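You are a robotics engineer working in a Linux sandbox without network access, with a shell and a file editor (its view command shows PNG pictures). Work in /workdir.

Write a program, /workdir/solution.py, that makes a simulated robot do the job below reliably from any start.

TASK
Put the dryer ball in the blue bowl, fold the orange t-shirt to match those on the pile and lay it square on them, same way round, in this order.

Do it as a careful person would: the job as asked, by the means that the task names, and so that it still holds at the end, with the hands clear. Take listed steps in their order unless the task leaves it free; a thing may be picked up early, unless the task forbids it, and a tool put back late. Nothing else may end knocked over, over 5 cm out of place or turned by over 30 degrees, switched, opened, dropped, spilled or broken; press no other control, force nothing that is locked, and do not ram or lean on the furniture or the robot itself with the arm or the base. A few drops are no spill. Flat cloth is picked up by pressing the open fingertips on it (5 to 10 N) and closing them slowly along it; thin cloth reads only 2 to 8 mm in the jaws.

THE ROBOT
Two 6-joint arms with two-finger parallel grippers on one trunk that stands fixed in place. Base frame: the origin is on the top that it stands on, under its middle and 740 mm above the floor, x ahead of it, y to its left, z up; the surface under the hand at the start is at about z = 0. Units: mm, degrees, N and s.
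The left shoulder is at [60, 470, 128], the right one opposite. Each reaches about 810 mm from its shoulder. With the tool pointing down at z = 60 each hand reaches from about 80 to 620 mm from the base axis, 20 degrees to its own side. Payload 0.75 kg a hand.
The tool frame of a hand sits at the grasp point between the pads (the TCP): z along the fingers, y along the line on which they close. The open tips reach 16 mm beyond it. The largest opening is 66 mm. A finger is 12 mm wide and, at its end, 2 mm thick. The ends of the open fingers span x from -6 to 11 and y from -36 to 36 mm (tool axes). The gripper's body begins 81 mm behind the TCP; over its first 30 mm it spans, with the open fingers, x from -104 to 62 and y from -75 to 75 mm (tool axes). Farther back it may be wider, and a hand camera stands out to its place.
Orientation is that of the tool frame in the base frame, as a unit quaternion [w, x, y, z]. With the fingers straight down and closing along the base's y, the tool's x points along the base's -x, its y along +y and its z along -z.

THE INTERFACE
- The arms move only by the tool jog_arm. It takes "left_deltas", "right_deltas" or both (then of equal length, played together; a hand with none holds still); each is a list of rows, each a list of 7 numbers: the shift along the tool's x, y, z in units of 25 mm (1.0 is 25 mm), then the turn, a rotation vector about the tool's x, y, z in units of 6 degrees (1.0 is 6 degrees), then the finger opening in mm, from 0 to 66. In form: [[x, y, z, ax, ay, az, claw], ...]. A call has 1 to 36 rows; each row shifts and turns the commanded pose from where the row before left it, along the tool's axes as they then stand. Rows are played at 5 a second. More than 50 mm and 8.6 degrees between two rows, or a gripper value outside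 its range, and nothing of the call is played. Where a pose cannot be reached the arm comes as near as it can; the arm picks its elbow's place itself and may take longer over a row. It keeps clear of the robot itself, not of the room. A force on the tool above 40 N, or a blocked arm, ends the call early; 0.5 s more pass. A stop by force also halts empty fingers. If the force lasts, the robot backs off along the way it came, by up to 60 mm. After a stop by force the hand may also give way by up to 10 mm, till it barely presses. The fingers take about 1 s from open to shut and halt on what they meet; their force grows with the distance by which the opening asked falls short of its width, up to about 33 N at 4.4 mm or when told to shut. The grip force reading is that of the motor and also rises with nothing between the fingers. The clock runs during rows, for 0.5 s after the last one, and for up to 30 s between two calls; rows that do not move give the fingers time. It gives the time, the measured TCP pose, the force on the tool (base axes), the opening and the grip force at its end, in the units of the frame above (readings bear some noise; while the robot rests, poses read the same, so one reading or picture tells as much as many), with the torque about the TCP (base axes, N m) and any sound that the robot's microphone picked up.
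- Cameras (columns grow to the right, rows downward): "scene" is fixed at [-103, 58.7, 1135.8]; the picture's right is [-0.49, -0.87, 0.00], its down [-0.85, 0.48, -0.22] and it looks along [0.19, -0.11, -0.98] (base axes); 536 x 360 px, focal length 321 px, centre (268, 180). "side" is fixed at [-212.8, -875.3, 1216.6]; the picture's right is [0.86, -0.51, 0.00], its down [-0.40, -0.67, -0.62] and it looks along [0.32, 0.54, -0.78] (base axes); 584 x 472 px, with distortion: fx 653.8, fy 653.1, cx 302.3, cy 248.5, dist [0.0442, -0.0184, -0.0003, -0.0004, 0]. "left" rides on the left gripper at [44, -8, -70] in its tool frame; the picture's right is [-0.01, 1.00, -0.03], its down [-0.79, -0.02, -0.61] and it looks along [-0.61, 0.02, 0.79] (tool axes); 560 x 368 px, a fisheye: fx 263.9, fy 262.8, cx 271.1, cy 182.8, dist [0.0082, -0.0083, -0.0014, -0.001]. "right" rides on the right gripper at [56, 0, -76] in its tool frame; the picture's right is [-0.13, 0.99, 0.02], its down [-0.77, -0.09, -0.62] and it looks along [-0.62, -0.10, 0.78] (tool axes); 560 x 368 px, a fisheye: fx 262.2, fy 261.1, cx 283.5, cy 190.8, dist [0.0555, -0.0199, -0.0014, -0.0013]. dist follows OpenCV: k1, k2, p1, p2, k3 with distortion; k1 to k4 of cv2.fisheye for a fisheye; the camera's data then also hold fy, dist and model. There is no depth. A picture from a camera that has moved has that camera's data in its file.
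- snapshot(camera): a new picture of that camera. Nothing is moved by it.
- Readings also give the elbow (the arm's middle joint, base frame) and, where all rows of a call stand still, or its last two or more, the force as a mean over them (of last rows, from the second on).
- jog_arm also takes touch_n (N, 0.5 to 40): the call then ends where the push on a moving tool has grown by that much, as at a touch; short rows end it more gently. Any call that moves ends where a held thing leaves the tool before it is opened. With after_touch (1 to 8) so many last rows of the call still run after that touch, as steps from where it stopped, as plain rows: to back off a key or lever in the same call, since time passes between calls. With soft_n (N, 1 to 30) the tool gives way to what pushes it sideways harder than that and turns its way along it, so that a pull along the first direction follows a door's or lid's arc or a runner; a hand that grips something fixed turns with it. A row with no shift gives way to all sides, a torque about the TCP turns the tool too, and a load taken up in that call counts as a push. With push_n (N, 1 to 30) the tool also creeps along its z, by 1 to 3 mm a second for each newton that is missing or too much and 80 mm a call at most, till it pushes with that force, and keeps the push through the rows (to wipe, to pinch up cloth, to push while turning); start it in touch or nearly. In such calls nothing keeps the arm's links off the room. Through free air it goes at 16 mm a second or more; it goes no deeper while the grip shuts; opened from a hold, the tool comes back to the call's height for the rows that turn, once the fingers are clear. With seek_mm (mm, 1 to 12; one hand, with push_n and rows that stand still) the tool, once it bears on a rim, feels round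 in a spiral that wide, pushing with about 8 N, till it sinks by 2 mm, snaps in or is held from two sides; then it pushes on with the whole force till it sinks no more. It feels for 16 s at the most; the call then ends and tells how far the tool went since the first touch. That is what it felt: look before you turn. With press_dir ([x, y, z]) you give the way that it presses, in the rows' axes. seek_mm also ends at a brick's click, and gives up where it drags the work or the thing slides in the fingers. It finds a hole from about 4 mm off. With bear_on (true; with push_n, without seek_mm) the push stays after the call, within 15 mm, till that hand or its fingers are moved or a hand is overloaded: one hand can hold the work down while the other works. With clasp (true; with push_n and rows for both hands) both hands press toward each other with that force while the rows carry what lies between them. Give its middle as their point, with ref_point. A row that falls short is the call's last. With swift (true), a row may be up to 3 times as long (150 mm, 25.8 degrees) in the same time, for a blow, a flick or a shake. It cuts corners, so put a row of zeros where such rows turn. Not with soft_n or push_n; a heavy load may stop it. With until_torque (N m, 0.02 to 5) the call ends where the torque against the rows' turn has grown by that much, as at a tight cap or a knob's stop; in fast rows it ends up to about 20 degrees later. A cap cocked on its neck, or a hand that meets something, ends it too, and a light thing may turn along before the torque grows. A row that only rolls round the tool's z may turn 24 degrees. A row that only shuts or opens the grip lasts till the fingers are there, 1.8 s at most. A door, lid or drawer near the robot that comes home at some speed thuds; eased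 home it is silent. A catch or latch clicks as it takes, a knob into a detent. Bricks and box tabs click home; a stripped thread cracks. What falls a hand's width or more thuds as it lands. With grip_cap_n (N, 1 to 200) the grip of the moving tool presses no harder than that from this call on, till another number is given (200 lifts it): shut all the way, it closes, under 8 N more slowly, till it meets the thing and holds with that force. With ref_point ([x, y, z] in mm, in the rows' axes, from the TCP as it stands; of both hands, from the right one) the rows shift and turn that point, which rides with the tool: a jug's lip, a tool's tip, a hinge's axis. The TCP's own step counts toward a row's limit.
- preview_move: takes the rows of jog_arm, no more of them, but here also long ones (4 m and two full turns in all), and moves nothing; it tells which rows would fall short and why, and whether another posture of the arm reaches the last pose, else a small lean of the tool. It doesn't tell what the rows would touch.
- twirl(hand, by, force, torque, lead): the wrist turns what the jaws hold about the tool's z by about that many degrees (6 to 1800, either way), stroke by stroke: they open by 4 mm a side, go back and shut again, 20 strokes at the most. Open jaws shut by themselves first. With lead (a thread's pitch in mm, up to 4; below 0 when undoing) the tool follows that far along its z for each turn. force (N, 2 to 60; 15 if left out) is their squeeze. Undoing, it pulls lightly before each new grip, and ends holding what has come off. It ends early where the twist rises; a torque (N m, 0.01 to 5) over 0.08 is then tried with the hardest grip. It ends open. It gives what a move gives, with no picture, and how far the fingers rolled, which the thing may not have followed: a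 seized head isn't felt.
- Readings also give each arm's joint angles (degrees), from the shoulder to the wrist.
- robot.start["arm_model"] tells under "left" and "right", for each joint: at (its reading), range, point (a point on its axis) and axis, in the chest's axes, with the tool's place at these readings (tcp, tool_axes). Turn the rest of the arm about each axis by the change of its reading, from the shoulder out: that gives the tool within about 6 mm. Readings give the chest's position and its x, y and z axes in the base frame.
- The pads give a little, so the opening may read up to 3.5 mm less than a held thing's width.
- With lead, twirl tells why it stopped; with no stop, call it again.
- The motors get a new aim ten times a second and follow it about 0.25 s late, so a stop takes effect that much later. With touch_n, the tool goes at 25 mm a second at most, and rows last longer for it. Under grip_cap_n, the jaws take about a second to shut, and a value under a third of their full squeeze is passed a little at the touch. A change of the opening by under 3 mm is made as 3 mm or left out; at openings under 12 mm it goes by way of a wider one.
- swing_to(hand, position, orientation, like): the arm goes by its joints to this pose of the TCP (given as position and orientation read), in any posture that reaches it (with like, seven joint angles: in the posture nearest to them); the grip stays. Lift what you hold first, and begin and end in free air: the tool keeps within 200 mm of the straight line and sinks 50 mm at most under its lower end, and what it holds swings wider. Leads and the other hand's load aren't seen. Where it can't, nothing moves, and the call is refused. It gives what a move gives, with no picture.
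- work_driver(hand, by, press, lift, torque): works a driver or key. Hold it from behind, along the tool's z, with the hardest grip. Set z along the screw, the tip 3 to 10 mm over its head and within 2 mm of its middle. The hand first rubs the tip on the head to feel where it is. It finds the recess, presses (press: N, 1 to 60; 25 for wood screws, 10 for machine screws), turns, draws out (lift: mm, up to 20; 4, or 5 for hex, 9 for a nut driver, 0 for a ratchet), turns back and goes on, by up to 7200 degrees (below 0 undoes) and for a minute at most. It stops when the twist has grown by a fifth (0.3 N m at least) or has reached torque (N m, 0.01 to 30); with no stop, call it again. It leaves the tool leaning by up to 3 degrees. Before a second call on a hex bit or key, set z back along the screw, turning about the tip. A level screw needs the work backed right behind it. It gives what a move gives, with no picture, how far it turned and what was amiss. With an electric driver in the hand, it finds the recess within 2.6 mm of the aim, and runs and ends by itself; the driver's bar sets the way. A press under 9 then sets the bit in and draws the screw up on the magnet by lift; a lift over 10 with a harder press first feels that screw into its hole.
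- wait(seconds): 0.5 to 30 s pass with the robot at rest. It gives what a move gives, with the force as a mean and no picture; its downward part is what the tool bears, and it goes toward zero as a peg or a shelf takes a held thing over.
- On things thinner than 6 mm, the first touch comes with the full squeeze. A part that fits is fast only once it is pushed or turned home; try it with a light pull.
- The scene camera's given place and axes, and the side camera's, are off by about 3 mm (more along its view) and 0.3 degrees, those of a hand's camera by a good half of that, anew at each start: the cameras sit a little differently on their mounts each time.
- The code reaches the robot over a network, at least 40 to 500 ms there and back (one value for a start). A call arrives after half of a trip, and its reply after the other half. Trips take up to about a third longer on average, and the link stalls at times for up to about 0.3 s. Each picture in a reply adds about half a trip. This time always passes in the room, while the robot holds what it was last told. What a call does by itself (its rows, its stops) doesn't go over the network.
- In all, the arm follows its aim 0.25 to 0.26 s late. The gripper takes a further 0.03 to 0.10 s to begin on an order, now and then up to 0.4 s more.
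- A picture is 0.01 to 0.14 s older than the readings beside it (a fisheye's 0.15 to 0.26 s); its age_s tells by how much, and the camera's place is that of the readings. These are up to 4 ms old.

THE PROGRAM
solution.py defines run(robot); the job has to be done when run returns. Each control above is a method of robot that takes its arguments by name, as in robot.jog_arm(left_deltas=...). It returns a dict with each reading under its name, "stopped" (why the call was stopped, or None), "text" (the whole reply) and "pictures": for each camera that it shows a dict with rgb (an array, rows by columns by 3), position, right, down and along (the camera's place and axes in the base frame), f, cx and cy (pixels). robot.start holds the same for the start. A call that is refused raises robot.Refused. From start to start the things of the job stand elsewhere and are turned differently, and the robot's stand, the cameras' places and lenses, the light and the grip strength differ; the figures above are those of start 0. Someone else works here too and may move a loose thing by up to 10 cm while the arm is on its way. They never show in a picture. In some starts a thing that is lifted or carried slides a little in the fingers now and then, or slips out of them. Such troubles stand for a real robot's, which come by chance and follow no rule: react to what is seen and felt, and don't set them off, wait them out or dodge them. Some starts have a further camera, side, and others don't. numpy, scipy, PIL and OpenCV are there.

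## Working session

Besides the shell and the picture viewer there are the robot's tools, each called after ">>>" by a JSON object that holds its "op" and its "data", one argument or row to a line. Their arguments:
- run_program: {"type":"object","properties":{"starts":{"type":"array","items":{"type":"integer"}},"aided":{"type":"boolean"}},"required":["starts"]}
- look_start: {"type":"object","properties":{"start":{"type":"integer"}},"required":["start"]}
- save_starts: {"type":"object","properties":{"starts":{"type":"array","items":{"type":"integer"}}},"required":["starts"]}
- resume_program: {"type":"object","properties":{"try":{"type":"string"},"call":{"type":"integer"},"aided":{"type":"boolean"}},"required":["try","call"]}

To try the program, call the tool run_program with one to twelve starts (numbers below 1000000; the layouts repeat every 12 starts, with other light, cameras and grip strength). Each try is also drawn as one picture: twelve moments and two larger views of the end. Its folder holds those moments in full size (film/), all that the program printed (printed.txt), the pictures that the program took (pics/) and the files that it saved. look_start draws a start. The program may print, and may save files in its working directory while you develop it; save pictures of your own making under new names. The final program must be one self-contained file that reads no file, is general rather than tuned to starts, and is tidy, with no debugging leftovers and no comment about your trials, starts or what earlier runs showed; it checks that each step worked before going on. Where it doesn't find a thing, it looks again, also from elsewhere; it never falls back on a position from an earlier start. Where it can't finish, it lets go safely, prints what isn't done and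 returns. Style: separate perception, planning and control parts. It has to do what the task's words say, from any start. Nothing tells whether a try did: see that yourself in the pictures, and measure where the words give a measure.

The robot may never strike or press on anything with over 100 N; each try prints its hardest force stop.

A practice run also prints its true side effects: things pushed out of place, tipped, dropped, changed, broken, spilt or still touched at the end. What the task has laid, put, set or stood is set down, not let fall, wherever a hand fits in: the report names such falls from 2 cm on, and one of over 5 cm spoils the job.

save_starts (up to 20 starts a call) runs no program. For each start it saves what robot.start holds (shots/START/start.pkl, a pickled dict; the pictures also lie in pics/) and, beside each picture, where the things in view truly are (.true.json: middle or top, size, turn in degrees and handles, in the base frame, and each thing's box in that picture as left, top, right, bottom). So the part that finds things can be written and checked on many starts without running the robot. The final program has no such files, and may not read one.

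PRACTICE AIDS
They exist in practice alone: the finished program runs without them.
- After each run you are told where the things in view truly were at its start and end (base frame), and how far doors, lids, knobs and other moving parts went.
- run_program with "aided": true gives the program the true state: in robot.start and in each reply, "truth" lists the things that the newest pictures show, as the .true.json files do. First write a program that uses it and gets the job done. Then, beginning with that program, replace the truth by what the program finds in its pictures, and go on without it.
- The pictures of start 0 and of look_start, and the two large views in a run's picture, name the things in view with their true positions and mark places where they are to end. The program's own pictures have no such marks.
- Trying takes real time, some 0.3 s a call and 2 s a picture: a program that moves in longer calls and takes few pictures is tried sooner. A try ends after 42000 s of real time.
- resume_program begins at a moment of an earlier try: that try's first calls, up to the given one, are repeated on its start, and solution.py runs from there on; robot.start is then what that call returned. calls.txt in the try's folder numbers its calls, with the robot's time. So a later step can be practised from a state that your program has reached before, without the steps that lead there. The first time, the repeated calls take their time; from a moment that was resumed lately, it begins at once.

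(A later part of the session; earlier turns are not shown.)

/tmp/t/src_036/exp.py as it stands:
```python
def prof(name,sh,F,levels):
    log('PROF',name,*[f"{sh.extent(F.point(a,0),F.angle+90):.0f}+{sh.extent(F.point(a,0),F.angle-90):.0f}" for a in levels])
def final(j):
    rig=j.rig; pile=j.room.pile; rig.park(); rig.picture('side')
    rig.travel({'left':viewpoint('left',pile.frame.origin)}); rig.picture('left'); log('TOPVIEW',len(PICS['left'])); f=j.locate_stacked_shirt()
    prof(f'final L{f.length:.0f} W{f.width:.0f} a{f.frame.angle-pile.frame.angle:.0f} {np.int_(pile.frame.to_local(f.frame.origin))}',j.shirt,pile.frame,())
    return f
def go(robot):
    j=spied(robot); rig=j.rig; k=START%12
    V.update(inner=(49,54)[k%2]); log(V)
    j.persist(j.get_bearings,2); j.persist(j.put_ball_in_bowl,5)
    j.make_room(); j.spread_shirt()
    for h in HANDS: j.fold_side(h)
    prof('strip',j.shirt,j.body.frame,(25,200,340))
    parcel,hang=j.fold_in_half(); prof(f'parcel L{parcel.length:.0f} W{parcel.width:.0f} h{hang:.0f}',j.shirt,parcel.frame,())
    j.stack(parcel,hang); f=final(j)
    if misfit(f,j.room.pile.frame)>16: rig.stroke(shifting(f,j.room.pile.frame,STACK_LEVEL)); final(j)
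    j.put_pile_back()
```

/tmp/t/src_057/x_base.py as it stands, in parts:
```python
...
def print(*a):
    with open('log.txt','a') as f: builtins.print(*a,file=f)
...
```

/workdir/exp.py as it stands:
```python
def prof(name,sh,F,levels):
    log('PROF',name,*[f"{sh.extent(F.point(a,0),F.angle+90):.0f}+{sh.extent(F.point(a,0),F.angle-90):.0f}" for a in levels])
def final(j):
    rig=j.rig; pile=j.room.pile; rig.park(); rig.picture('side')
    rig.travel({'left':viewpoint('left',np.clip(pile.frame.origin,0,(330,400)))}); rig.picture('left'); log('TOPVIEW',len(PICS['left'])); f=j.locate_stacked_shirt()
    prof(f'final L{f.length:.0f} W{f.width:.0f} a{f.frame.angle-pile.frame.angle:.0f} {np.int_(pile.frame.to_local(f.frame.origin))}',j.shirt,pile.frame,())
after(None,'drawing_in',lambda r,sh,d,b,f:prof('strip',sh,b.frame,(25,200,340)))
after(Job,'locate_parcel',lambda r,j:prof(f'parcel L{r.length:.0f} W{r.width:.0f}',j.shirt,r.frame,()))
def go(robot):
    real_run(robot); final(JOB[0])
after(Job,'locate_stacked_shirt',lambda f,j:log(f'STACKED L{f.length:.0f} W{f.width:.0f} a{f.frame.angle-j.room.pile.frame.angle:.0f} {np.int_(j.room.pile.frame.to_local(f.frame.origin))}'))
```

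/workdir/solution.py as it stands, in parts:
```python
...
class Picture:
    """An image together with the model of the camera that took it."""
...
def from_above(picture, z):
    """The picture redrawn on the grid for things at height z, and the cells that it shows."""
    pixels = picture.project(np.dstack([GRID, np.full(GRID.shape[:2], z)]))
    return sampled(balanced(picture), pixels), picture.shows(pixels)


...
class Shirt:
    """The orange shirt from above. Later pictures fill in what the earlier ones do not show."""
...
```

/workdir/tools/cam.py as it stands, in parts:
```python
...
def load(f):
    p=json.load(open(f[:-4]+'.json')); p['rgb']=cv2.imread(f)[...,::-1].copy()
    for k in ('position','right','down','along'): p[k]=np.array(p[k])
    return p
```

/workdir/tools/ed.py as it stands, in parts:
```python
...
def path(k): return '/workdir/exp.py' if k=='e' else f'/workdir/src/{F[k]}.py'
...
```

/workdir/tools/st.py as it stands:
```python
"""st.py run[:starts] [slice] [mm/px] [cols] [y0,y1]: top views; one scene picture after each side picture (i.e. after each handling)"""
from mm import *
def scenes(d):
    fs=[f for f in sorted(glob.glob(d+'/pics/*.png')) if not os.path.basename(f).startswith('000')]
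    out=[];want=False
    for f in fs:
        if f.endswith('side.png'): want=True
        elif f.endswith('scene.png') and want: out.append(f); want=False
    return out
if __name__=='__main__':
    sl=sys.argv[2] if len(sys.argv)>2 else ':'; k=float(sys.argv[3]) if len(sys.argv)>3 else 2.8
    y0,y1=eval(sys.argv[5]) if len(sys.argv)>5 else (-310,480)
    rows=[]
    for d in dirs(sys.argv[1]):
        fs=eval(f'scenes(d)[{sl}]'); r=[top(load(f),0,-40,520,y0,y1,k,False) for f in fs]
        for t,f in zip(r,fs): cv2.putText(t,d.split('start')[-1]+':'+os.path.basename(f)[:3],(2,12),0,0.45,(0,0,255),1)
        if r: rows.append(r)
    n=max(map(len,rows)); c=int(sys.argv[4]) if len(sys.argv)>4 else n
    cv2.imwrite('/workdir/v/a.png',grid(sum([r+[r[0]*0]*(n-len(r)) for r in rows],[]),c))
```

>>> {"op": "run_program", "data": {
  "starts": [372,375,383,385,386,388,389,390,391,392,393,394]
}}

```text
start 372: the program ran to its end; ended at 364 s after 225 calls; force stops 0; side effects: none; picture: runs/057_start372/film.png
truly, at the start (base frame, mm): dryer ball middle [100.0, 258.0, 27.0], turned 71.0 degrees; blue bowl top [272.0, -494.0, 3.0], turned 97.0 degrees; orange t-shirt middle [270.0, -110.0, 20.0], its own corners (two of the hem, then the upper outer ends) [[311.0, -109.0, 2.0], [319.0, -85.0, 1.0], [238.0, -19.0, 1.0], [392.0, -172.0, 1.0]], the middle of its top edge [281.0, -158.0, 1.0], 28% lying open; enamel bowl middle [272.0, -494.0, 19.0], turned 97.0 degrees; folded t-shirt middle [336.0, 383.0, 51.0], turned 91.0 degrees; folded t-shirt middle [328.0, 375.0, 30.0], turned 92.0 degrees; folded t-shirt middle [334.0, 384.0, 10.0], turned 89.0 degrees
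truly, at the end (base frame, mm): dryer ball middle [271.0, -494.0, 31.0], turned -18.0 degrees; blue bowl top [272.0, -494.0, 3.0], turned 97.0 degrees; orange t-shirt middle [338.0, 380.0, 78.0], its own corners (two of the hem, then the upper outer ends) [[265.0, 357.0, 67.0], [269.0, 393.0, 70.0], [316.0, 355.0, 84.0], [306.0, 431.0, 71.0]], the middle of its top edge [217.0, 365.0, 62.0], 27% lying open; folded t-shirt middle [333.0, 380.0, 51.0], turned 92.0 degrees; enamel bowl middle [272.0, -494.0, 19.0], turned 97.0 degrees; folded t-shirt middle [325.0, 371.0, 30.0], turned 93.0 degrees; folded t-shirt middle [330.0, 376.0, 10.0], turned 91.0 degrees; side brush middle [265.0, 832.0, 41.0], turned 88.0 degrees; side brush middle [105.0, 838.0, 41.0], turned 88.0 degrees

start 375: the program ran to its end; ended at 519 s after 283 calls; force stops 0; side effects: none; picture: runs/057_start375/film.png
truly, at the start (base frame, mm): dryer ball middle [18.0, 328.0, 21.0], turned -59.0 degrees; blue bowl top [158.0, -292.0, 0.0], turned 103.0 degrees; orange t-shirt middle [242.0, -38.0, 17.0], its own corners (two of the hem, then the upper outer ends) [[281.0, -51.0, -1.0], [296.0, -32.0, -2.0], [244.0, 59.0, -3.0], [334.0, -139.0, -2.0]], the middle of its top edge [235.0, -86.0, -3.0], 29% lying open; folded t-shirt middle [233.0, 254.0, 48.0], turned 107.0 degrees; folded t-shirt middle [229.0, 243.0, 27.0], turned 108.0 degrees; folded t-shirt middle [232.0, 250.0, 6.0], turned 105.0 degrees; enamel bowl middle [158.0, -292.0, 17.0], turned 103.0 degrees
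truly, at the end (base frame, mm): dryer ball middle [163.0, -296.0, 25.0], turned -90.0 degrees; blue bowl top [158.0, -293.0, 0.0], turned 104.0 degrees; orange t-shirt middle [241.0, 250.0, 72.0], its own corners (two of the hem, then the upper outer ends) [[159.0, 208.0, 68.0], [154.0, 244.0, 66.0], [228.0, 212.0, 71.0], [206.0, 289.0, 68.0]], the middle of its top edge [132.0, 221.0, 60.0], 26% lying open; folded t-shirt middle [234.0, 254.0, 48.0], turned 105.0 degrees; folded t-shirt middle [229.0, 242.0, 27.0], turned 106.0 degrees; enamel bowl middle [158.0, -293.0, 17.0], turned 104.0 degrees; folded t-shirt middle [232.0, 247.0, 6.0], turned 103.0 degrees; side brush middle [139.0, 863.0, 34.0], turned 95.0 degrees

start 383: the program ran to its end; ended at 484 s after 264 calls; force stops 0; side effects: none; picture: runs/057_start383/film.png
truly, at the start (base frame, mm): dryer ball middle [52.0, 163.0, 23.0], turned 119.0 degrees; blue bowl top [221.0, -325.0, 0.0], turned 64.0 degrees; orange t-shirt middle [160.0, -83.0, 17.0], its own corners (two of the hem, then the upper outer ends) [[192.0, -110.0, -1.0], [213.0, -98.0, -3.0], [197.0, 6.0, -3.0], [210.0, -211.0, -2.0]], the middle of its top edge [136.0, -127.0, -3.0], 29% lying open; enamel bowl middle [221.0, -325.0, 17.0], turned 64.0 degrees; folded t-shirt middle [272.0, 296.0, 48.0], turned 105.0 degrees; folded t-shirt middle [267.0, 287.0, 27.0], turned 106.0 degrees; folded t-shirt middle [271.0, 292.0, 6.0], turned 104.0 degrees
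truly, at the end (base frame, mm): dryer ball middle [222.0, -322.0, 27.0], turned 126.0 degrees; blue bowl top [221.0, -325.0, 0.0], turned 64.0 degrees; orange t-shirt middle [290.0, 289.0, 72.0], its own corners (two of the hem, then the upper outer ends) [[240.0, 268.0, 64.0], [221.0, 281.0, 70.0], [279.0, 265.0, 81.0], [230.0, 260.0, 76.0]], the middle of its top edge [191.0, 274.0, 60.0], 26% lying open; folded t-shirt middle [275.0, 292.0, 48.0], turned 105.0 degrees; folded t-shirt middle [271.0, 283.0, 27.0], turned 106.0 degrees; folded t-shirt middle [274.0, 286.0, 6.0], turned 104.0 degrees; enamel bowl middle [221.0, -325.0, 17.0], turned 64.0 degrees; side brush middle [192.0, 838.0, 34.0], turned 91.0 degrees

start 385: the program ran to its end; ended at 385 s after 210 calls; force stops 0; side effects: none; picture: runs/057_start385/film.png
truly, at the start (base frame, mm): dryer ball middle [56.0, 201.0, 26.0], turned -123.0 degrees; blue bowl top [237.0, -402.0, 3.0], turned 83.0 degrees; orange t-shirt middle [157.0, -86.0, 20.0], its own corners (two of the hem, then the upper outer ends) [[199.0, -91.0, 2.0], [209.0, -69.0, 0.0], [139.0, 9.0, 0.0], [269.0, -166.0, 1.0]], the middle of its top edge [161.0, -135.0, 0.0], 28% lying open; enamel bowl middle [237.0, -402.0, 20.0], turned 83.0 degrees; folded t-shirt middle [291.0, 293.0, 51.0], turned 96.0 degrees; folded t-shirt middle [285.0, 283.0, 30.0], turned 97.0 degrees; folded t-shirt middle [289.0, 289.0, 9.0], turned 95.0 degrees; side brush middle [284.0, 767.0, 39.0], turned 84.0 degrees
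truly, at the end (base frame, mm): dryer ball middle [244.0, -409.0, 30.0], turned 140.0 degrees; blue bowl top [240.0, -403.0, 3.0], turned 79.0 degrees; orange t-shirt middle [202.0, -29.0, 16.0], its own corners (two of the hem, then the upper outer ends) [[298.0, -123.0, 1.0], [175.0, -257.0, 14.0], [329.0, -27.0, 3.0], [134.0, 143.0, 11.0]], the middle of its top edge [188.0, 160.0, 33.0], 36% lying open; enamel bowl middle [240.0, -403.0, 20.0], turned 79.0 degrees; folded t-shirt middle [291.0, 293.0, 51.0], turned 96.0 degrees; folded t-shirt middle [285.0, 283.0, 30.0], turned 97.0 degrees; folded t-shirt middle [289.0, 289.0, 9.0], turned 95.0 degrees; side brush middle [284.0, 767.0, 39.0], turned 84.0 degrees; side brush middle [125.0, 784.0, 39.0], turned 84.0 degrees
Not done: spreading the t-shirt out (the t-shirt could not be spread out).
Not done: folding the t-shirt's sides in.
Not done: folding the t-shirt in half.
Not done: laying the t-shirt on the pile.
Not done: squaring the t-shirt up on the pile.

start 386: the program ran to its end; ended at 646 s after 316 calls; force stops 0; side effects: none; picture: runs/057_start386/film.png
truly, at the start (base frame, mm): dryer ball middle [105.0, 292.0, 21.0], turned 118.0 degrees; blue bowl top [294.0, -416.0, -2.0], turned 52.0 degrees; orange t-shirt middle [205.0, -49.0, 15.0], its own corners (two of the hem, then the upper outer ends) [[239.0, -72.0, -4.0], [259.0, -58.0, -4.0], [233.0, 43.0, -5.0], [267.0, -171.0, -4.0]], the middle of its top edge [185.0, -94.0, -5.0], 29% lying open; enamel bowl middle [294.0, -416.0, 13.0], turned 52.0 degrees; folded t-shirt middle [301.0, 358.0, 46.0], turned 93.0 degrees; folded t-shirt middle [294.0, 351.0, 25.0], turned 95.0 degrees; folded t-shirt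 middle [300.0, 360.0, 4.0], turned 92.0 degrees
truly, at the end (base frame, mm): dryer ball middle [286.0, -411.0, 25.0], turned 43.0 degrees; blue bowl top [294.0, -416.0, -2.0], turned 52.0 degrees; orange t-shirt middle [317.0, 351.0, 71.0], its own corners (two of the hem, then the upper outer ends) [[250.0, 320.0, 66.0], [235.0, 340.0, 71.0], [302.0, 305.0, 71.0], [277.0, 401.0, 67.0]], the middle of its top edge [211.0, 321.0, 58.0], 27% lying open; folded t-shirt middle [297.0, 354.0, 46.0], turned 103.0 degrees; enamel bowl middle [294.0, -416.0, 13.0], turned 52.0 degrees; folded t-shirt middle [291.0, 342.0, 25.0], turned 104.0 degrees; folded t-shirt middle [295.0, 347.0, 4.0], turned 101.0 degrees; side brush middle [196.0, 818.0, 36.0], turned 92.0 degrees

start 388: the program ran to its end; ended at 353 s after 241 calls; force stops 0; side effects: none; picture: runs/057_start388/film.png
truly, at the start (base frame, mm): dryer ball middle [73.0, 311.0, 24.0], turned 72.0 degrees; blue bowl top [357.0, -252.0, 4.0], turned 75.0 degrees; orange t-shirt middle [249.0, 45.0, 21.0], its own corners (two of the hem, then the upper outer ends) [[280.0, 17.0, 2.0], [301.0, 28.0, 1.0], [290.0, 132.0, 1.0], [293.0, -85.0, 2.0]], the middle of its top edge [224.0, 3.0, 1.0], 28% lying open; folded t-shirt middle [284.0, 332.0, 52.0], turned 89.0 degrees; folded t-shirt middle [276.0, 326.0, 31.0], turned 90.0 degrees; enamel bowl middle [357.0, -252.0, 20.0], turned 75.0 degrees; folded t-shirt middle [283.0, 334.0, 10.0], turned 88.0 degrees
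truly, at the end (base frame, mm): dryer ball middle [353.0, -254.0, 28.0], turned 29.0 degrees; blue bowl top [357.0, -252.0, 4.0], turned 75.0 degrees; orange t-shirt middle [297.0, 323.0, 77.0], its own corners (two of the hem, then the upper outer ends) [[211.0, 306.0, 71.0], [219.0, 323.0, 70.0], [256.0, 291.0, 84.0], [276.0, 380.0, 71.0]], the middle of its top edge [179.0, 320.0, 64.0], 25% lying open; folded t-shirt middle [287.0, 324.0, 52.0], turned 88.0 degrees; folded t-shirt middle [279.0, 318.0, 31.0], turned 90.0 degrees; folded t-shirt middle [287.0, 321.0, 10.0], turned 87.0 degrees; enamel bowl middle [357.0, -252.0, 20.0], turned 75.0 degrees

start 389: the program ran to its end; ended at 418 s after 233 calls; force stops 0; side effects: none; picture: runs/057_start389/film.png
truly, at the start (base frame, mm): dryer ball middle [72.0, 268.0, 24.0], turned 17.0 degrees; blue bowl top [266.0, -323.0, 2.0], turned 69.0 degrees; orange t-shirt middle [296.0, -90.0, 18.0], its own corners (two of the hem, then the upper outer ends) [[328.0, -117.0, 0.0], [349.0, -104.0, -1.0], [333.0, -1.0, -1.0], [346.0, -218.0, -1.0]], the middle of its top edge [272.0, -133.0, -1.0], 29% lying open; enamel bowl middle [266.0, -323.0, 17.0], turned 69.0 degrees; folded t-shirt middle [307.0, 313.0, 50.0], turned 84.0 degrees; folded t-shirt middle [301.0, 312.0, 28.0], turned 85.0 degrees; folded t-shirt middle [308.0, 320.0, 8.0], turned 82.0 degrees
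truly, at the end (base frame, mm): dryer ball middle [257.0, -325.0, 27.0], turned -25.0 degrees; blue bowl top [266.0, -323.0, 2.0], turned 69.0 degrees; orange t-shirt middle [324.0, 310.0, 74.0], its own corners (two of the hem, then the upper outer ends) [[253.0, 321.0, 69.0], [249.0, 342.0, 64.0], [315.0, 272.0, 78.0], [262.0, 299.0, 88.0]], the middle of its top edge [224.0, 340.0, 62.0], 25% lying open; folded t-shirt middle [311.0, 310.0, 50.0], turned 84.0 degrees; folded t-shirt middle [305.0, 309.0, 28.0], turned 85.0 degrees; enamel bowl middle [266.0, -323.0, 17.0], turned 69.0 degrees; folded t-shirt middle [311.0, 314.0, 8.0], turned 83.0 degrees; side brush middle [228.0, 834.0, 35.0], turned 89.0 degrees

start 390: the program ran to its end; ended at 370 s after 228 calls; force stops 0; side effects: none; picture: runs/057_start390/film.png
truly, at the start (base frame, mm): dryer ball middle [23.0, 187.0, 17.0], turned -88.0 degrees; blue bowl top [364.0, -310.0, -6.0], turned 94.0 degrees; orange t-shirt middle [180.0, -134.0, 11.0], its own corners (two of the hem, then the upper outer ends) [[211.0, -162.0, -7.0], [232.0, -150.0, -8.0], [219.0, -46.0, -9.0], [226.0, -264.0, -8.0]], the middle of its top edge [155.0, -177.0, -8.0], 28% lying open; enamel bowl middle [364.0, -310.0, 11.0], turned 94.0 degrees; folded t-shirt middle [313.0, 358.0, 42.0], turned 102.0 degrees; folded t-shirt middle [307.0, 350.0, 21.0], turned 103.0 degrees; folded t-shirt middle [311.0, 355.0, 0.0], turned 100.0 degrees
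truly, at the end (base frame, mm): dryer ball middle [358.0, -308.0, 21.0], turned -125.0 degrees; blue bowl top [364.0, -309.0, -6.0], turned 95.0 degrees; orange t-shirt middle [331.0, 359.0, 68.0], its own corners (two of the hem, then the upper outer ends) [[262.0, 322.0, 58.0], [262.0, 365.0, 57.0], [312.0, 346.0, 81.0], [296.0, 411.0, 63.0]], the middle of its top edge [209.0, 340.0, 54.0], 27% lying open; folded t-shirt middle [319.0, 354.0, 42.0], turned 98.0 degrees; folded t-shirt middle [313.0, 344.0, 21.0], turned 99.0 degrees; folded t-shirt middle [318.0, 347.0, 0.0], turned 97.0 degrees; enamel bowl middle [364.0, -309.0, 11.0], turned 95.0 degrees; side brush middle [273.0, 803.0, 33.0], turned 87.0 degrees; side brush middle [114.0, 812.0, 33.0], turned 87.0 degrees

start 391: the program ran to its end; ended at 486 s after 252 calls; force stops 0; side effects: none; picture: runs/057_start391/film.png
truly, at the start (base frame, mm): dryer ball middle [33.0, 269.0, 16.0], turned -140.0 degrees; blue bowl top [150.0, -222.0, -6.0], turned 103.0 degrees; orange t-shirt middle [242.0, 55.0, 11.0], its own corners (two of the hem, then the upper outer ends) [[281.0, 40.0, -7.0], [297.0, 59.0, -8.0], [248.0, 151.0, -9.0], [330.0, -50.0, -8.0]], the middle of its top edge [233.0, 7.0, -8.0], 29% lying open; folded t-shirt middle [318.0, 385.0, 42.0], turned 100.0 degrees; folded t-shirt middle [312.0, 374.0, 21.0], turned 101.0 degrees; enamel bowl middle [150.0, -222.0, 9.0], turned 103.0 degrees; folded t-shirt middle [316.0, 382.0, 0.0], turned 98.0 degrees
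truly, at the end (base frame, mm): dryer ball middle [147.0, -225.0, 20.0], turned -136.0 degrees; blue bowl top [150.0, -223.0, -6.0], turned 104.0 degrees; orange t-shirt middle [327.0, 381.0, 66.0], its own corners (two of the hem, then the upper outer ends) [[271.0, 349.0, 64.0], [271.0, 404.0, 65.0], [318.0, 340.0, 75.0], [265.0, 397.0, 74.0]], the middle of its top edge [219.0, 377.0, 54.0], 26% lying open; folded t-shirt middle [316.0, 380.0, 42.0], turned 101.0 degrees; folded t-shirt middle [311.0, 370.0, 21.0], turned 103.0 degrees; folded t-shirt middle [316.0, 373.0, 0.0], turned 101.0 degrees; enamel bowl middle [150.0, -223.0, 9.0], turned 104.0 degrees

start 392: the program ran to its end; ended at 275 s after 192 calls; force stops 0; side effects: none; picture: runs/057_start392/film.png
truly, at the start (base frame, mm): dryer ball middle [11.0, 204.0, 25.0], turned -77.0 degrees; blue bowl top [224.0, -253.0, 3.0], turned 101.0 degrees; orange t-shirt middle [243.0, 22.0, 20.0], its own corners (two of the hem, then the upper outer ends) [[284.0, 13.0, 1.0], [297.0, 34.0, 0.0], [236.0, 118.0, 0.0], [346.0, -69.0, 1.0]], the middle of its top edge [242.0, -27.0, 0.0], 29% lying open; enamel bowl middle [224.0, -253.0, 19.0], turned 101.0 degrees; folded t-shirt middle [305.0, 393.0, 51.0], turned 89.0 degrees; folded t-shirt middle [297.0, 386.0, 30.0], turned 90.0 degrees; folded t-shirt middle [305.0, 394.0, 9.0], turned 88.0 degrees
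truly, at the end (base frame, mm): dryer ball middle [216.0, -244.0, 30.0], turned -92.0 degrees; blue bowl top [223.0, -252.0, 3.0], turned 103.0 degrees; orange t-shirt middle [194.0, 7.0, 11.0], its own corners (two of the hem, then the upper outer ends) [[204.0, -6.0, 31.0], [210.0, 37.0, 9.0], [244.0, -10.0, 7.0], [294.0, -7.0, 11.0]], the middle of its top edge [352.0, 12.0, 1.0], 33% lying open; folded t-shirt middle [305.0, 393.0, 51.0], turned 89.0 degrees; folded t-shirt middle [297.0, 386.0, 30.0], turned 90.0 degrees; folded t-shirt middle [305.0, 394.0, 9.0], turned 88.0 degrees; enamel bowl middle [223.0, -252.0, 19.0], turned 103.0 degrees
Not done: folding the t-shirt in half (the folded t-shirt does not have the size of those on the pile).
Not done: laying the t-shirt on the pile.
Not done: squaring the t-shirt up on the pile.

start 393: the program ran to its end; ended at 324 s after 205 calls; force stops 0; side effects: none; picture: runs/057_start393/film.png
truly, at the start (base frame, mm): dryer ball middle [-4.0, 279.0, 23.0], turned 82.0 degrees; blue bowl top [240.0, -349.0, 2.0], turned 61.0 degrees; orange t-shirt middle [230.0, 13.0, 19.0], its own corners (two of the hem, then the upper outer ends) [[270.0, 0.0, 1.0], [285.0, 20.0, -1.0], [231.0, 109.0, -1.0], [325.0, -87.0, 0.0]], the middle of its top edge [225.0, -36.0, -1.0], 29% lying open; enamel bowl middle [240.0, -349.0, 18.0], turned 61.0 degrees; folded t-shirt middle [204.0, 274.0, 50.0], turned 92.0 degrees; folded t-shirt middle [196.0, 268.0, 29.0], turned 93.0 degrees; folded t-shirt middle [204.0, 277.0, 8.0], turned 90.0 degrees
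truly, at the end (base frame, mm): dryer ball middle [232.0, -352.0, 27.0], turned 9.0 degrees; blue bowl top [240.0, -349.0, 2.0], turned 61.0 degrees; orange t-shirt middle [218.0, 273.0, 74.0], its own corners (two of the hem, then the upper outer ends) [[139.0, 252.0, 70.0], [151.0, 287.0, 68.0], [191.0, 224.0, 73.0], [188.0, 329.0, 69.0]], the middle of its top edge [98.0, 263.0, 62.0], 27% lying open; enamel bowl middle [240.0, -349.0, 18.0], turned 61.0 degrees; folded t-shirt middle [204.0, 274.0, 50.0], turned 92.0 degrees; folded t-shirt middle [196.0, 268.0, 29.0], turned 93.0 degrees; folded t-shirt middle [204.0, 277.0, 8.0], turned 90.0 degrees; side brush middle [192.0, 840.0, 39.0], turned 91.0 degrees

start 394: the program ran to its end; ended at 371 s after 204 calls; force stops 0; side effects: none; picture: runs/057_start394/film.png
truly, at the start (base frame, mm): dryer ball middle [-5.0, 331.0, 19.0], turned 40.0 degrees; blue bowl top [257.0, -308.0, -2.0], turned 53.0 degrees; orange t-shirt middle [179.0, -21.0, 15.0], its own corners (two of the hem, then the upper outer ends) [[221.0, -27.0, -3.0], [232.0, -6.0, -4.0], [165.0, 74.0, -5.0], [289.0, -104.0, -4.0]], the middle of its top edge [182.0, -70.0, -4.0], 29% lying open; enamel bowl middle [257.0, -308.0, 15.0], turned 53.0 degrees; folded t-shirt middle [281.0, 317.0, 46.0], turned 80.0 degrees; folded t-shirt middle [275.0, 320.0, 25.0], turned 81.0 degrees; folded t-shirt middle [282.0, 324.0, 4.0], turned 79.0 degrees
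truly, at the end (base frame, mm): dryer ball middle [254.0, -304.0, 23.0], turned 69.0 degrees; blue bowl top [256.0, -307.0, -2.0], turned 55.0 degrees; orange t-shirt middle [287.0, 303.0, 72.0], its own corners (two of the hem, then the upper outer ends) [[213.0, 315.0, 63.0], [207.0, 346.0, 69.0], [270.0, 260.0, 80.0], [225.0, 278.0, 73.0]], the middle of its top edge [178.0, 322.0, 58.0], 25% lying open; folded t-shirt middle [281.0, 317.0, 46.0], turned 80.0 degrees; folded t-shirt middle [275.0, 320.0, 25.0], turned 81.0 degrees; folded t-shirt middle [282.0, 324.0, 4.0], turned 79.0 degrees; enamel bowl middle [256.0, -307.0, 15.0], turned 55.0 degrees; side brush middle [211.0, 829.0, 36.0], turned 90.0 degrees
```

```bash
cd /workdir; tools/sum 057 | sed 's/Not done: [^.]*\.//g' | cut -c1-300; grep -m9 "take/pinch\|handle/lay\|!!" runs/057_start385/log.txt | cut -c1-170; echo; grep "take/pinch\|/lay \|/carry \|!!\|PROF" runs/057_start392/log.txt | tail -16 | cut -c1-170
```

```text
372 L239 W180 -> L237 W185 a0 [-6 3]
375 L226 W185 -> L221 W186 a-3 [-3 -4]
383 L235 W173 -> L236 W184 a-0 [-1 -5]
385      -> L202 W413 a-8 [-128 -324] SETBACK ( 11 (right hand): the held thing left the tool; the commanded pos;SETBACK the t-shirt could not be spread out ['run', 'attempt', 'persist', ';
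386 L234 W176 -> L227 W194 a-1 [5 0]
388 L237 W163 -> L231 W172 a5 [-6 0] SETBACK ( 2 (left hand): the held thing left the tool; the commanded pose ;
389 L232 W178 -> L224 W181 a-1 [2 4] MISS;
390 L236 W173 -> L231 W181 a-1 [0 1]
391 L235 W179 -> L226 W191 a3 [-10 -4] final L227 W191 a-2 [-3 0]
392    -> L267 W168 a1 [-112 -401] SETBACK the folded t-shirt does not have the size of those on the pile ['pe;SETBACK the folded t-shirt does not have the size of those on the pile ['pe;SETBACK the folded t-shirt does not have the size of those on the pile ['pe;
393 L237 W176 -> L235 W177 a2 [-1 0]
394 L231 W174 -> L222 W174 a1 [-3 -6]
[76 117s/208] take/pinch l[136 1 0] e[ 5 -2 6] F[1 0 3] w4.2 L1 | r[ 251 -181 2] e[1 3 7] F[1 2 9] w4.1 L1
[77 123s/308] handle/lay l[151 139 20] e[1 0 5] F[0 0 4] w4.1 L20 | r[ 150 -265 18] e[0 2 3] F[0 0 4] w3.9 L21
[89 140s/415] take/pinch l[406 54 5] e[ 6 -1 13] F[ 1 0 11] w1.9 L11 | r[ 410 -202 3] e[7 0 8] F[7 3 9] w1.9 L11
[90 143s/454] handle/lay l[376 89 411] e[274 -31 400] F[ 3 -3 4] w1.9 L40 | r[ 353 -171 421] e[274 -34 410] F[3 2 7] w0.0 L34
   !! ['stopped in row 11 (right hand): the held thing left the tool; the commanded pose is now the measured one']
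[108 171s/744] take/pinch l[401 149 4] e[ 9 -2 17] F[-3 3 12] w4.1 L2 | r[364 1 7] e[11 0 15] F[-5 -9 5] w4.4 L2
[109 177s/843] handle/lay l[149 119 35] e[ -1 -20 20] F[ 1 -17 3] w3.6 L24 | r[ 154 -250 31] e[ 4 17 16] F[ 2 16 2] w4.2 L24
[123 201s/1113] take/pinch l[272 50 2] e[ 2 -9 17] F[-2 3 8] w3.7 L2 | r[ 180 -274 4] e[3 8 8] F[-3 0 10] w6.5 L2
[124 207s/1214] handle/lay l[154 133 26] e[ 4 -6 11] F[ 1 -2 4] w2.4 L22 | r[ 154 -261 22] e[4 6 7] F[1 3 4] w4.8 L22

[95 145s/413] take/pinch l[407 176 4] e[9 0 8] F[ 7 -4 12] w1.8 L11 | r[389 -93 3] e[ 6 -2 10] F[ 1 -1 8] w1.8 L10
[96 152s/489] handle/lay l[ 96 136 15] e[2 2 4] F[ 0 -1 4] w1.8 L26 | r[ 85 -135 13] e[-1 0 2] F[0 0 3] w1.8 L27
[116 179s/614] take/pinch l[411 188 3] e[3 1 7] F[-1 2 12] w3.0 L7
[117 182s/650] handle/lay l[420 15 20] e[-3 3 -2] F[-8 13 1] w3.0 L13
[128 195s/702] take/pinch l[124 129 2] e[1 2 4] F[0 7 9] w3.3 L1
[129 198s/733] handle/lay l[90 36 16] e[ 2 2 -1] F[-2 12 1] w3.3 L36
[141 211s/791] take/pinch r[ 414 -145 4] e[ 2 -3 9] F[-5 -6 9] w3.6 L6
[142 215s/827] handle/lay r[414 15 25] e[-5 0 3] F[-1 -1 2] w3.3 L15
[154 228s/902] take/pinch r[ 138 -114 1] e[ 1 -1 7] F[ 0 -7 11] w3.0 L1
[155 231s/952] handle/lay r[86 -3 19] e[-3 -4 2] F[-2 -9 2] w3.0 L37
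PROF strip 71+74 84+77 90+87
PROF strip 71+74 84+77 90+87
[169 246s/1057] take/pinch l[79 57 5] e[-6 -2 8] F[-3 7 12] w3.0 L15 | r[ 86 -37 5] e[-6 1 9] F[-2 -6 8] w2.4 L14
[170 248s/1102] fold_in_half/carry l[ 97 66 195] e[ -2 4 -10] F[ 0 -1 -5] w2.4 L13 | r[102 -43 196] e[-3 -3 -9] F[ 1 1 -5] w2.4 L12
[174 253s/1185] fold_in_half/lay l[190 72 30] e[-4 4 0] F[-5 5 2] w2.4 L43 | r[192 -43 32] e[-4 -5 3] F[-3 -6 1] w2.1 L44
PROF final L267 W168 a1 [-112 -401]
```

```bash
cd /workdir/tools; rm -f ../v/a.png; python st.py 057:385,386,392 0:8 2.6 8 "(-320,300)"
```

```text
(no output)
```

View /workdir/v/a.png

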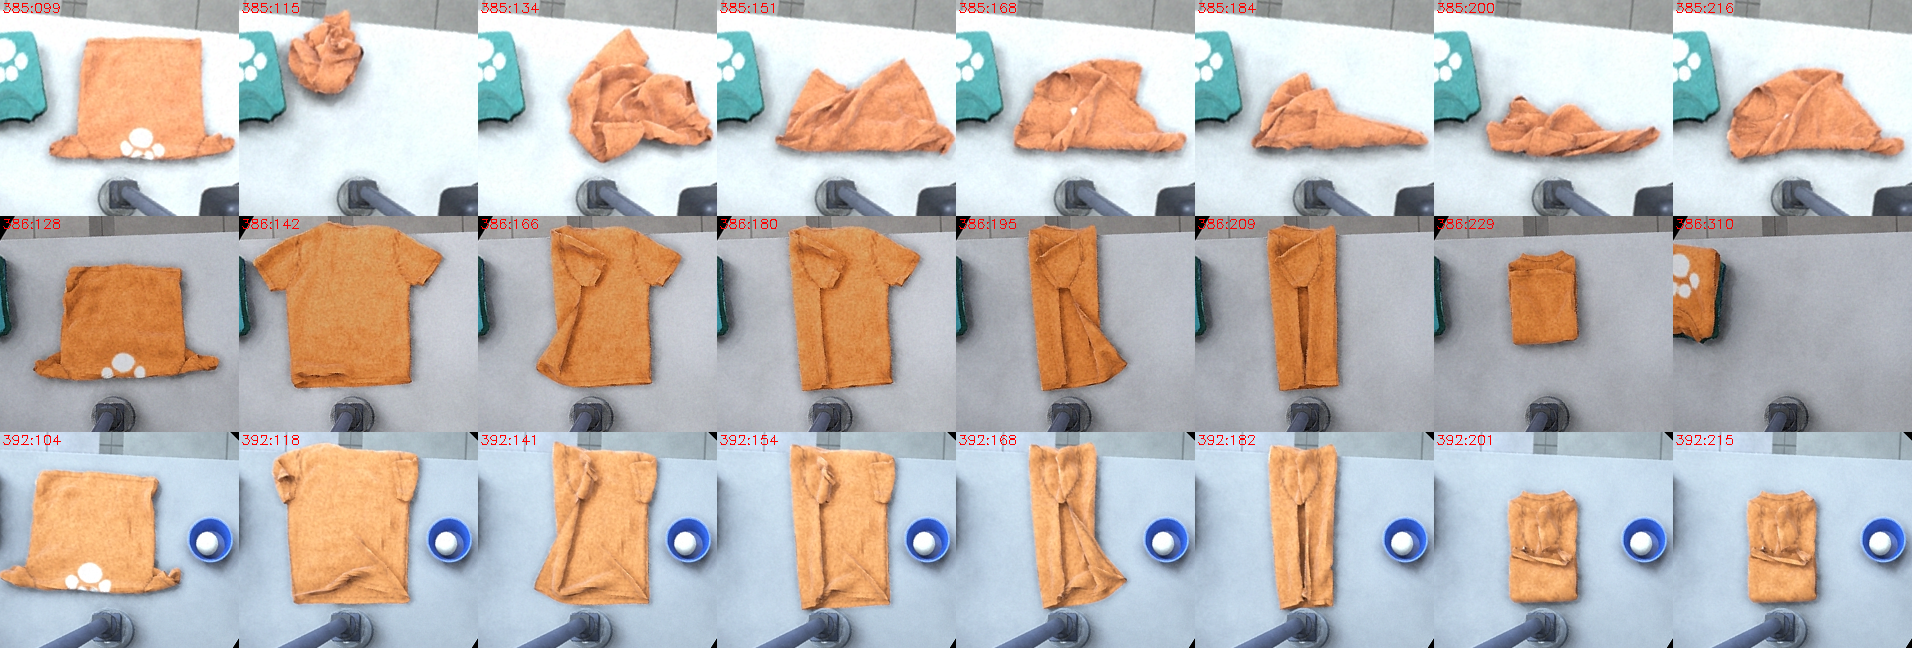

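```bash
cd /workdir/tools; rm -f ../v/a.png; python - <<'E'
import sys; sys.path.insert(0,'/workdir')
from st import *
import solution as S; S.log=lambda *a:0
d='/workdir/runs/057_start392'
k=sum(1 for l in open(d+'/calls.txt') if 'snapshot' in l and int(l.split()[0])<170)
fs=[f for f in sorted(glob.glob(d+'/pics/*.png')) if '/000_' not in f][k:k+3]; print(fs)
P=[S.Picture(load(f)) for f in fs]; sh=S.Shirt(P)
v=lambda c:np.uint8(np.clip(c*190,0,255))[::-1,::-1,::-1][:330,160:460]
a=np.hstack([v(S.from_above(p,4)[0]) for p in P]+[v(np.dstack([sh.mask]*3).astype(float))])
b=np.hstack([cv2.resize(cv2.imread(f),(400,280)) for f in fs])
cv2.imwrite('/workdir/v/a.png',np.vstack([a,b]))
E
```

```text
['/workdir/runs/057_start392/pics/193_scene.png', '/workdir/runs/057_start392/pics/194_left.png', '/workdir/runs/057_start392/pics/195_right.png']
```

View /workdir/v/a.png

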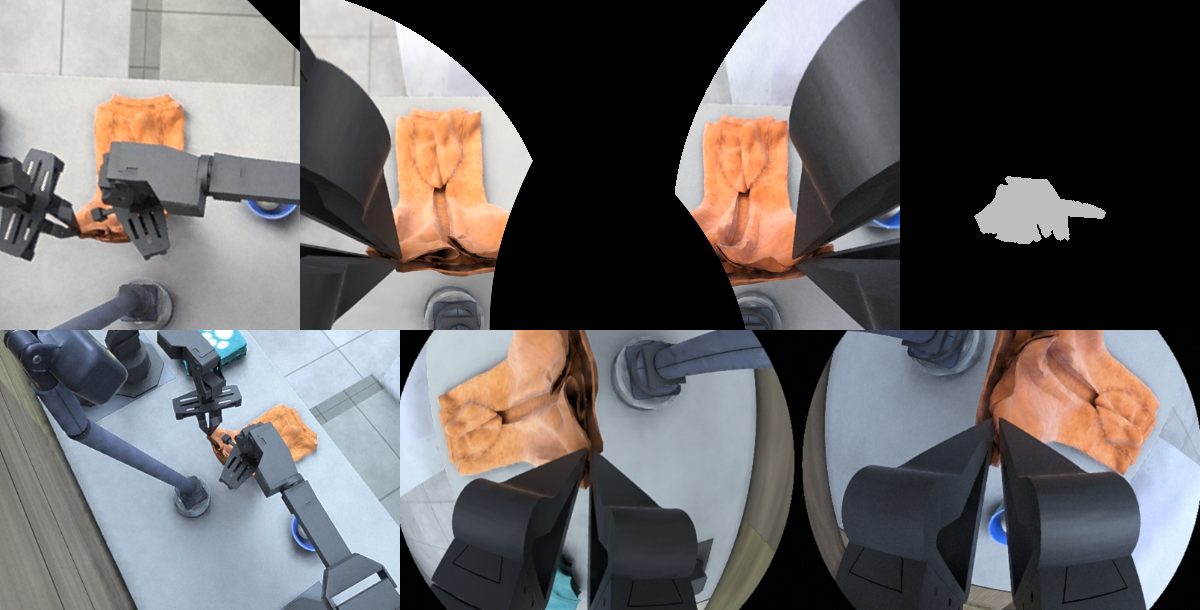

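```bash
cd /workdir; wc -l src/*.py; grep -n "^class \|^def \|    def " src/2_*.py | head -100
```

```text
   213 src/1_geometry.py
   453 src/2_perception.py
   507 src/3_planning.py
   246 src/4_control.py
   418 src/5_task.py
   118 src/x_base.py
    76 src/x_debug.py
    90 src/x_exp.py
  2121 total
19:def sampled(image, pixels):
24:def level_points(xs, ys, z):
29:def balanced(picture):
40:def from_above(picture, z):
46:def pale(colours, least):
50:def deep_blue(colours):
55:def teal(colours):
60:def orange(colours):
69:def largest(mask, within=True):
75:def border(mask, smoothing=1.5):
86:def outline_of(mask):
91:def area(mask):
95:def whole_patch(mask, seen, least_area):
102:def box_around(mask, toward):
115:def ball_rims(picture, image, centres, radius, step):
126:def contrast(first, second):
132:def roundness(picture, colours, centres, radius, band, step):
143:def fit_ball(picture, colours, rough):
153:def find_ball(picture, expected=None):
172:def glimpse(picture, colour, z):
179:def align(picture, scene, colour, z):
181:    def top_in(view):
197:def find_bowl(picture):
207:def ball_in_bowl(picture):
216:def find_pile(picture):
231:def find_front_edge(picture):
250:class Shirt:
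253:    def __init__(self, pictures, z=CLOTH_LEVEL):
271:    def middle(self):
274:    def distance(self, points):
279:    def extent(self, point, direction):
285:    def half_width(self, frame, along, side):
288:    def centre_line(self, frame, *stations):
294:    def far_end(self, frame):
302:def has_moved(picture, colour, z, mask):
311:def shirt_edge_rays(picture):
322:def fit_body(outline, widths=(265, 345), length=200):
350:def find_sleeves(outline):
355:    def flank_length(angle):
371:def find_corner(shirt, hem, direction):
379:def lies_spread(shirt, body):
385:def flares(shirt, body, side):
393:def shows_front(shirt, parcel):
399:class Calibration:
402:    def __init__(self, hand):
408:    def error(self, tip, turn):
412:    def corrected(self, tip, turn, sign=1):
417:    def observe_height(self, tip, turn, z, spread=1.5):
424:    def observe_outline(self, tip, turn, eye, rays, outline, z=CLOTH_LEVEL, spread=2.5):
```

```bash
cd /workdir; grep -n "^class \|^def \|    def " src/5_*.py src/3_*.py src/4_*.py | head -170; cat tools/ed.py
```

```text
src/5_task.py:12:class Job:
src/5_task.py:15:    def __init__(self, robot):
src/5_task.py:22:    def attempt(self, name, step, tries):
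src/5_task.py:30:    def persist(self, step, tries):
src/5_task.py:40:    def free_hands(self):
src/5_task.py:54:    def search(self, finder, name, side, colour=None, z=0.0):
src/5_task.py:79:    def locate_pile(self):
src/5_task.py:82:    def locate_stacked_shirt(self):
src/5_task.py:88:    def locate_parcel(self):
src/5_task.py:94:    def locate_ball(self, expected=None):
src/5_task.py:97:    def look_at_shirt(self, z=CLOTH_LEVEL):
src/5_task.py:116:    def survey(self):
src/5_task.py:121:    def get_bearings(self):
src/5_task.py:132:    def ball_is_home(self):
src/5_task.py:135:    def put_ball_in_bowl(self):
src/5_task.py:156:    def sight_bowl(self, hand, bowl):
src/5_task.py:165:    def pick_ball(self, hand, ball):
src/5_task.py:182:    def carry_ball(self, hand, spot):
src/5_task.py:188:    def move_ball_to(self, hand, spot):
src/5_task.py:199:    def approach(self, plan, deeper, z):
src/5_task.py:214:    def take(self, plan, z=CLOTH_LEVEL, spread=2.5):
src/5_task.py:227:    def follow_shirt(self):
src/5_task.py:233:    def carry(self, paths):
src/5_task.py:239:    def lay(self, paths):
src/5_task.py:243:    def handle(self, plan, *sight):
src/5_task.py:248:    def spread_shirt(self):
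src/5_task.py:264:    def fold_side(self, hand):
src/5_task.py:275:    def fold_sides(self):
src/5_task.py:279:    def clear_hem(self):
src/5_task.py:291:    def fold_in_half(self):
src/5_task.py:304:    def track_pile(self):
src/5_task.py:314:    def slide_pile(self, shift, goal):
src/5_task.py:321:    def make_room(self):
src/5_task.py:329:    def bring_pile_in_reach(self, parcel, hang):
src/5_task.py:346:    def put_pile_back(self):
src/5_task.py:354:    def lift_parcel(self, parcel, hang, inset):
src/5_task.py:371:    def stack(self):
src/5_task.py:390:    def square_up(self):
src/5_task.py:404:def run(robot):
src/3_planning.py:22:def nearest_hand(point):
src/3_planning.py:26:def yaw_closing_along(hand, point, direction, roll=0.0):
src/3_planning.py:32:def clears_trunk(hand, tip, turn, opening):
src/3_planning.py:40:def standing_turn(hand, spot, closing, least_lean=0, opening=36.0):
src/3_planning.py:42:    def awkwardness(option):
src/3_planning.py:57:def share_out(things, places):
src/3_planning.py:59:    def effort(hands):
src/3_planning.py:64:def parked(hand):
src/3_planning.py:69:def viewpoint(hand, point):
src/3_planning.py:82:def route(hand, start, goal, height=TRAVEL_HEIGHT):
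src/3_planning.py:94:class Room:
src/3_planning.py:97:    def __init__(self, edge, bowl, pile):
src/3_planning.py:101:    def with_pile(self, pile):
src/3_planning.py:104:    def clearance(self, points, *others):
src/3_planning.py:108:    def has_finger_room(self, tip, outward):
src/3_planning.py:113:    def overhang(self, points):
src/3_planning.py:116:    def free_spot(self, *others):
src/3_planning.py:123:    def lane(self, x):
src/3_planning.py:130:    def crowding(self, place):
src/3_planning.py:136:    def folding_place(self):
src/3_planning.py:138:        def cost(place):
src/3_planning.py:147:    def slide_for_room(self):
src/3_planning.py:149:        def cost(distance):
src/3_planning.py:158:def ball_turn(hand, ball, shirt, room):
src/3_planning.py:175:def face_grip(spot, turn, opening):
src/3_planning.py:180:def edge_grip(held, outward, span, turn):
src/3_planning.py:186:def plough_grip(held, inward, span, yaw, thickness):
src/3_planning.py:199:def side_grips(shirt, frame, thickness):
src/3_planning.py:210:def taut(grips, frame, pull):
src/3_planning.py:215:def rolled(hand, ahead, roll, lean):
src/3_planning.py:220:def fullest_roll(hand, tip, ahead, lean):
src/3_planning.py:227:def stretching(shirt, deeper, room):
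src/3_planning.py:248:def spreading(shirt, deeper, body, room):
src/3_planning.py:271:def flattening(body):
src/3_planning.py:282:def laying_back(handling, holds):
src/3_planning.py:295:def arch(start, end, rise, first_turn, last_turn):
src/3_planning.py:307:def sleeve_fold(shirt, deeper, body, hand, room):
src/3_planning.py:330:def corner_fold(shirt, deeper, body, hand, room):
src/3_planning.py:356:def drawing_in(shirt, deeper, body, fits):
src/3_planning.py:373:def half_fold(grips, collar):
src/3_planning.py:384:def lifting(shirt, deeper, parcel, hang):
src/3_planning.py:396:def fold_place(pile, parcel):
src/3_planning.py:401:def laying_on(fold, hand, hang, beyond):
src/3_planning.py:410:    def turn(back):
src/3_planning.py:423:def stacking(holds, parcel, hang, pile, beyond):
src/3_planning.py:433:def smoothing(holds):
src/3_planning.py:443:def shifting(parcel, place, z):
src/3_planning.py:453:def slid(pile, first, last):
src/3_planning.py:458:    def on_track(distance):
src/3_planning.py:467:def reach_beyond(pile, parcel, hang, reaches):
src/3_planning.py:475:def slide_for_reach(pile, distance, parcel, hang, reaches):
src/3_planning.py:483:def making_way(parcel, hang, room):
src/3_planning.py:490:def sliding(pile, first, last):
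src/4_control.py:14:class Arm:
src/4_control.py:17:    def __init__(self, hand, reply):
src/4_control.py:24:    def read(self, reply):
src/4_control.py:31:    def adopt_reading(self):
src/4_control.py:35:    def tip(self):
src/4_control.py:39:    def goal(self):
src/4_control.py:43:    def holds(self):
src/4_control.py:47:    def lag(self):
src/4_control.py:52:    def stiffness(self):
src/4_control.py:56:    def raised(self, tip, turn, angle):
src/4_control.py:60:    def command_for(self, tip, turn):
src/4_control.py:69:    def rows_needed(self, command, speed, swift):
src/4_control.py:75:    def rows_to(self, command, opening, count):
src/4_control.py:90:class Rig:
src/4_control.py:93:    def __init__(self, robot):
src/4_control.py:97:    def picture(self, camera, outline=None, z=CLOTH_LEVEL, spread=2.5):
src/4_control.py:108:    def fits(self, hand, waypoint):
src/4_control.py:114:    def travel(self, goals, height=TRAVEL_HEIGHT):
src/4_control.py:118:    def park(self):
src/4_control.py:124:    def swing_aside(self):
src/4_control.py:137:    def move(self, paths, **options):
src/4_control.py:149:    def _legs(self, hand, path):
src/4_control.py:160:    def _play(self, rows, options):
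src/4_control.py:174:    def press(self, spots, force):
src/4_control.py:196:    def feel_table(self, hand, spot, turn):
src/4_control.py:208:    def pinch(self, grips, force):
src/4_control.py:221:    def stroke(self, strokes, force=7.5):
src/4_control.py:235:    def let_go(self, hands):
import os
F={'g':'1_geometry','q':'2_perception','p':'3_planning','c':'4_control','t':'5_task','x':'x_debug'}
def path(k): return '/workdir/exp.py' if k=='e' else f'/workdir/src/{F[k]}.py'
def sub(k,a,b,c=1):
    p=path(k); s=open(p).read(); assert a in s,(p,a); open(p,'w').write(s.replace(a,b,c))
def between(k,a,b,new):
    p=path(k); s=open(p).read(); i=s.index(a); j=s.index(b,i+1) if b else len(s); open(p,'w').write(s[:i]+new+s[j:])
```

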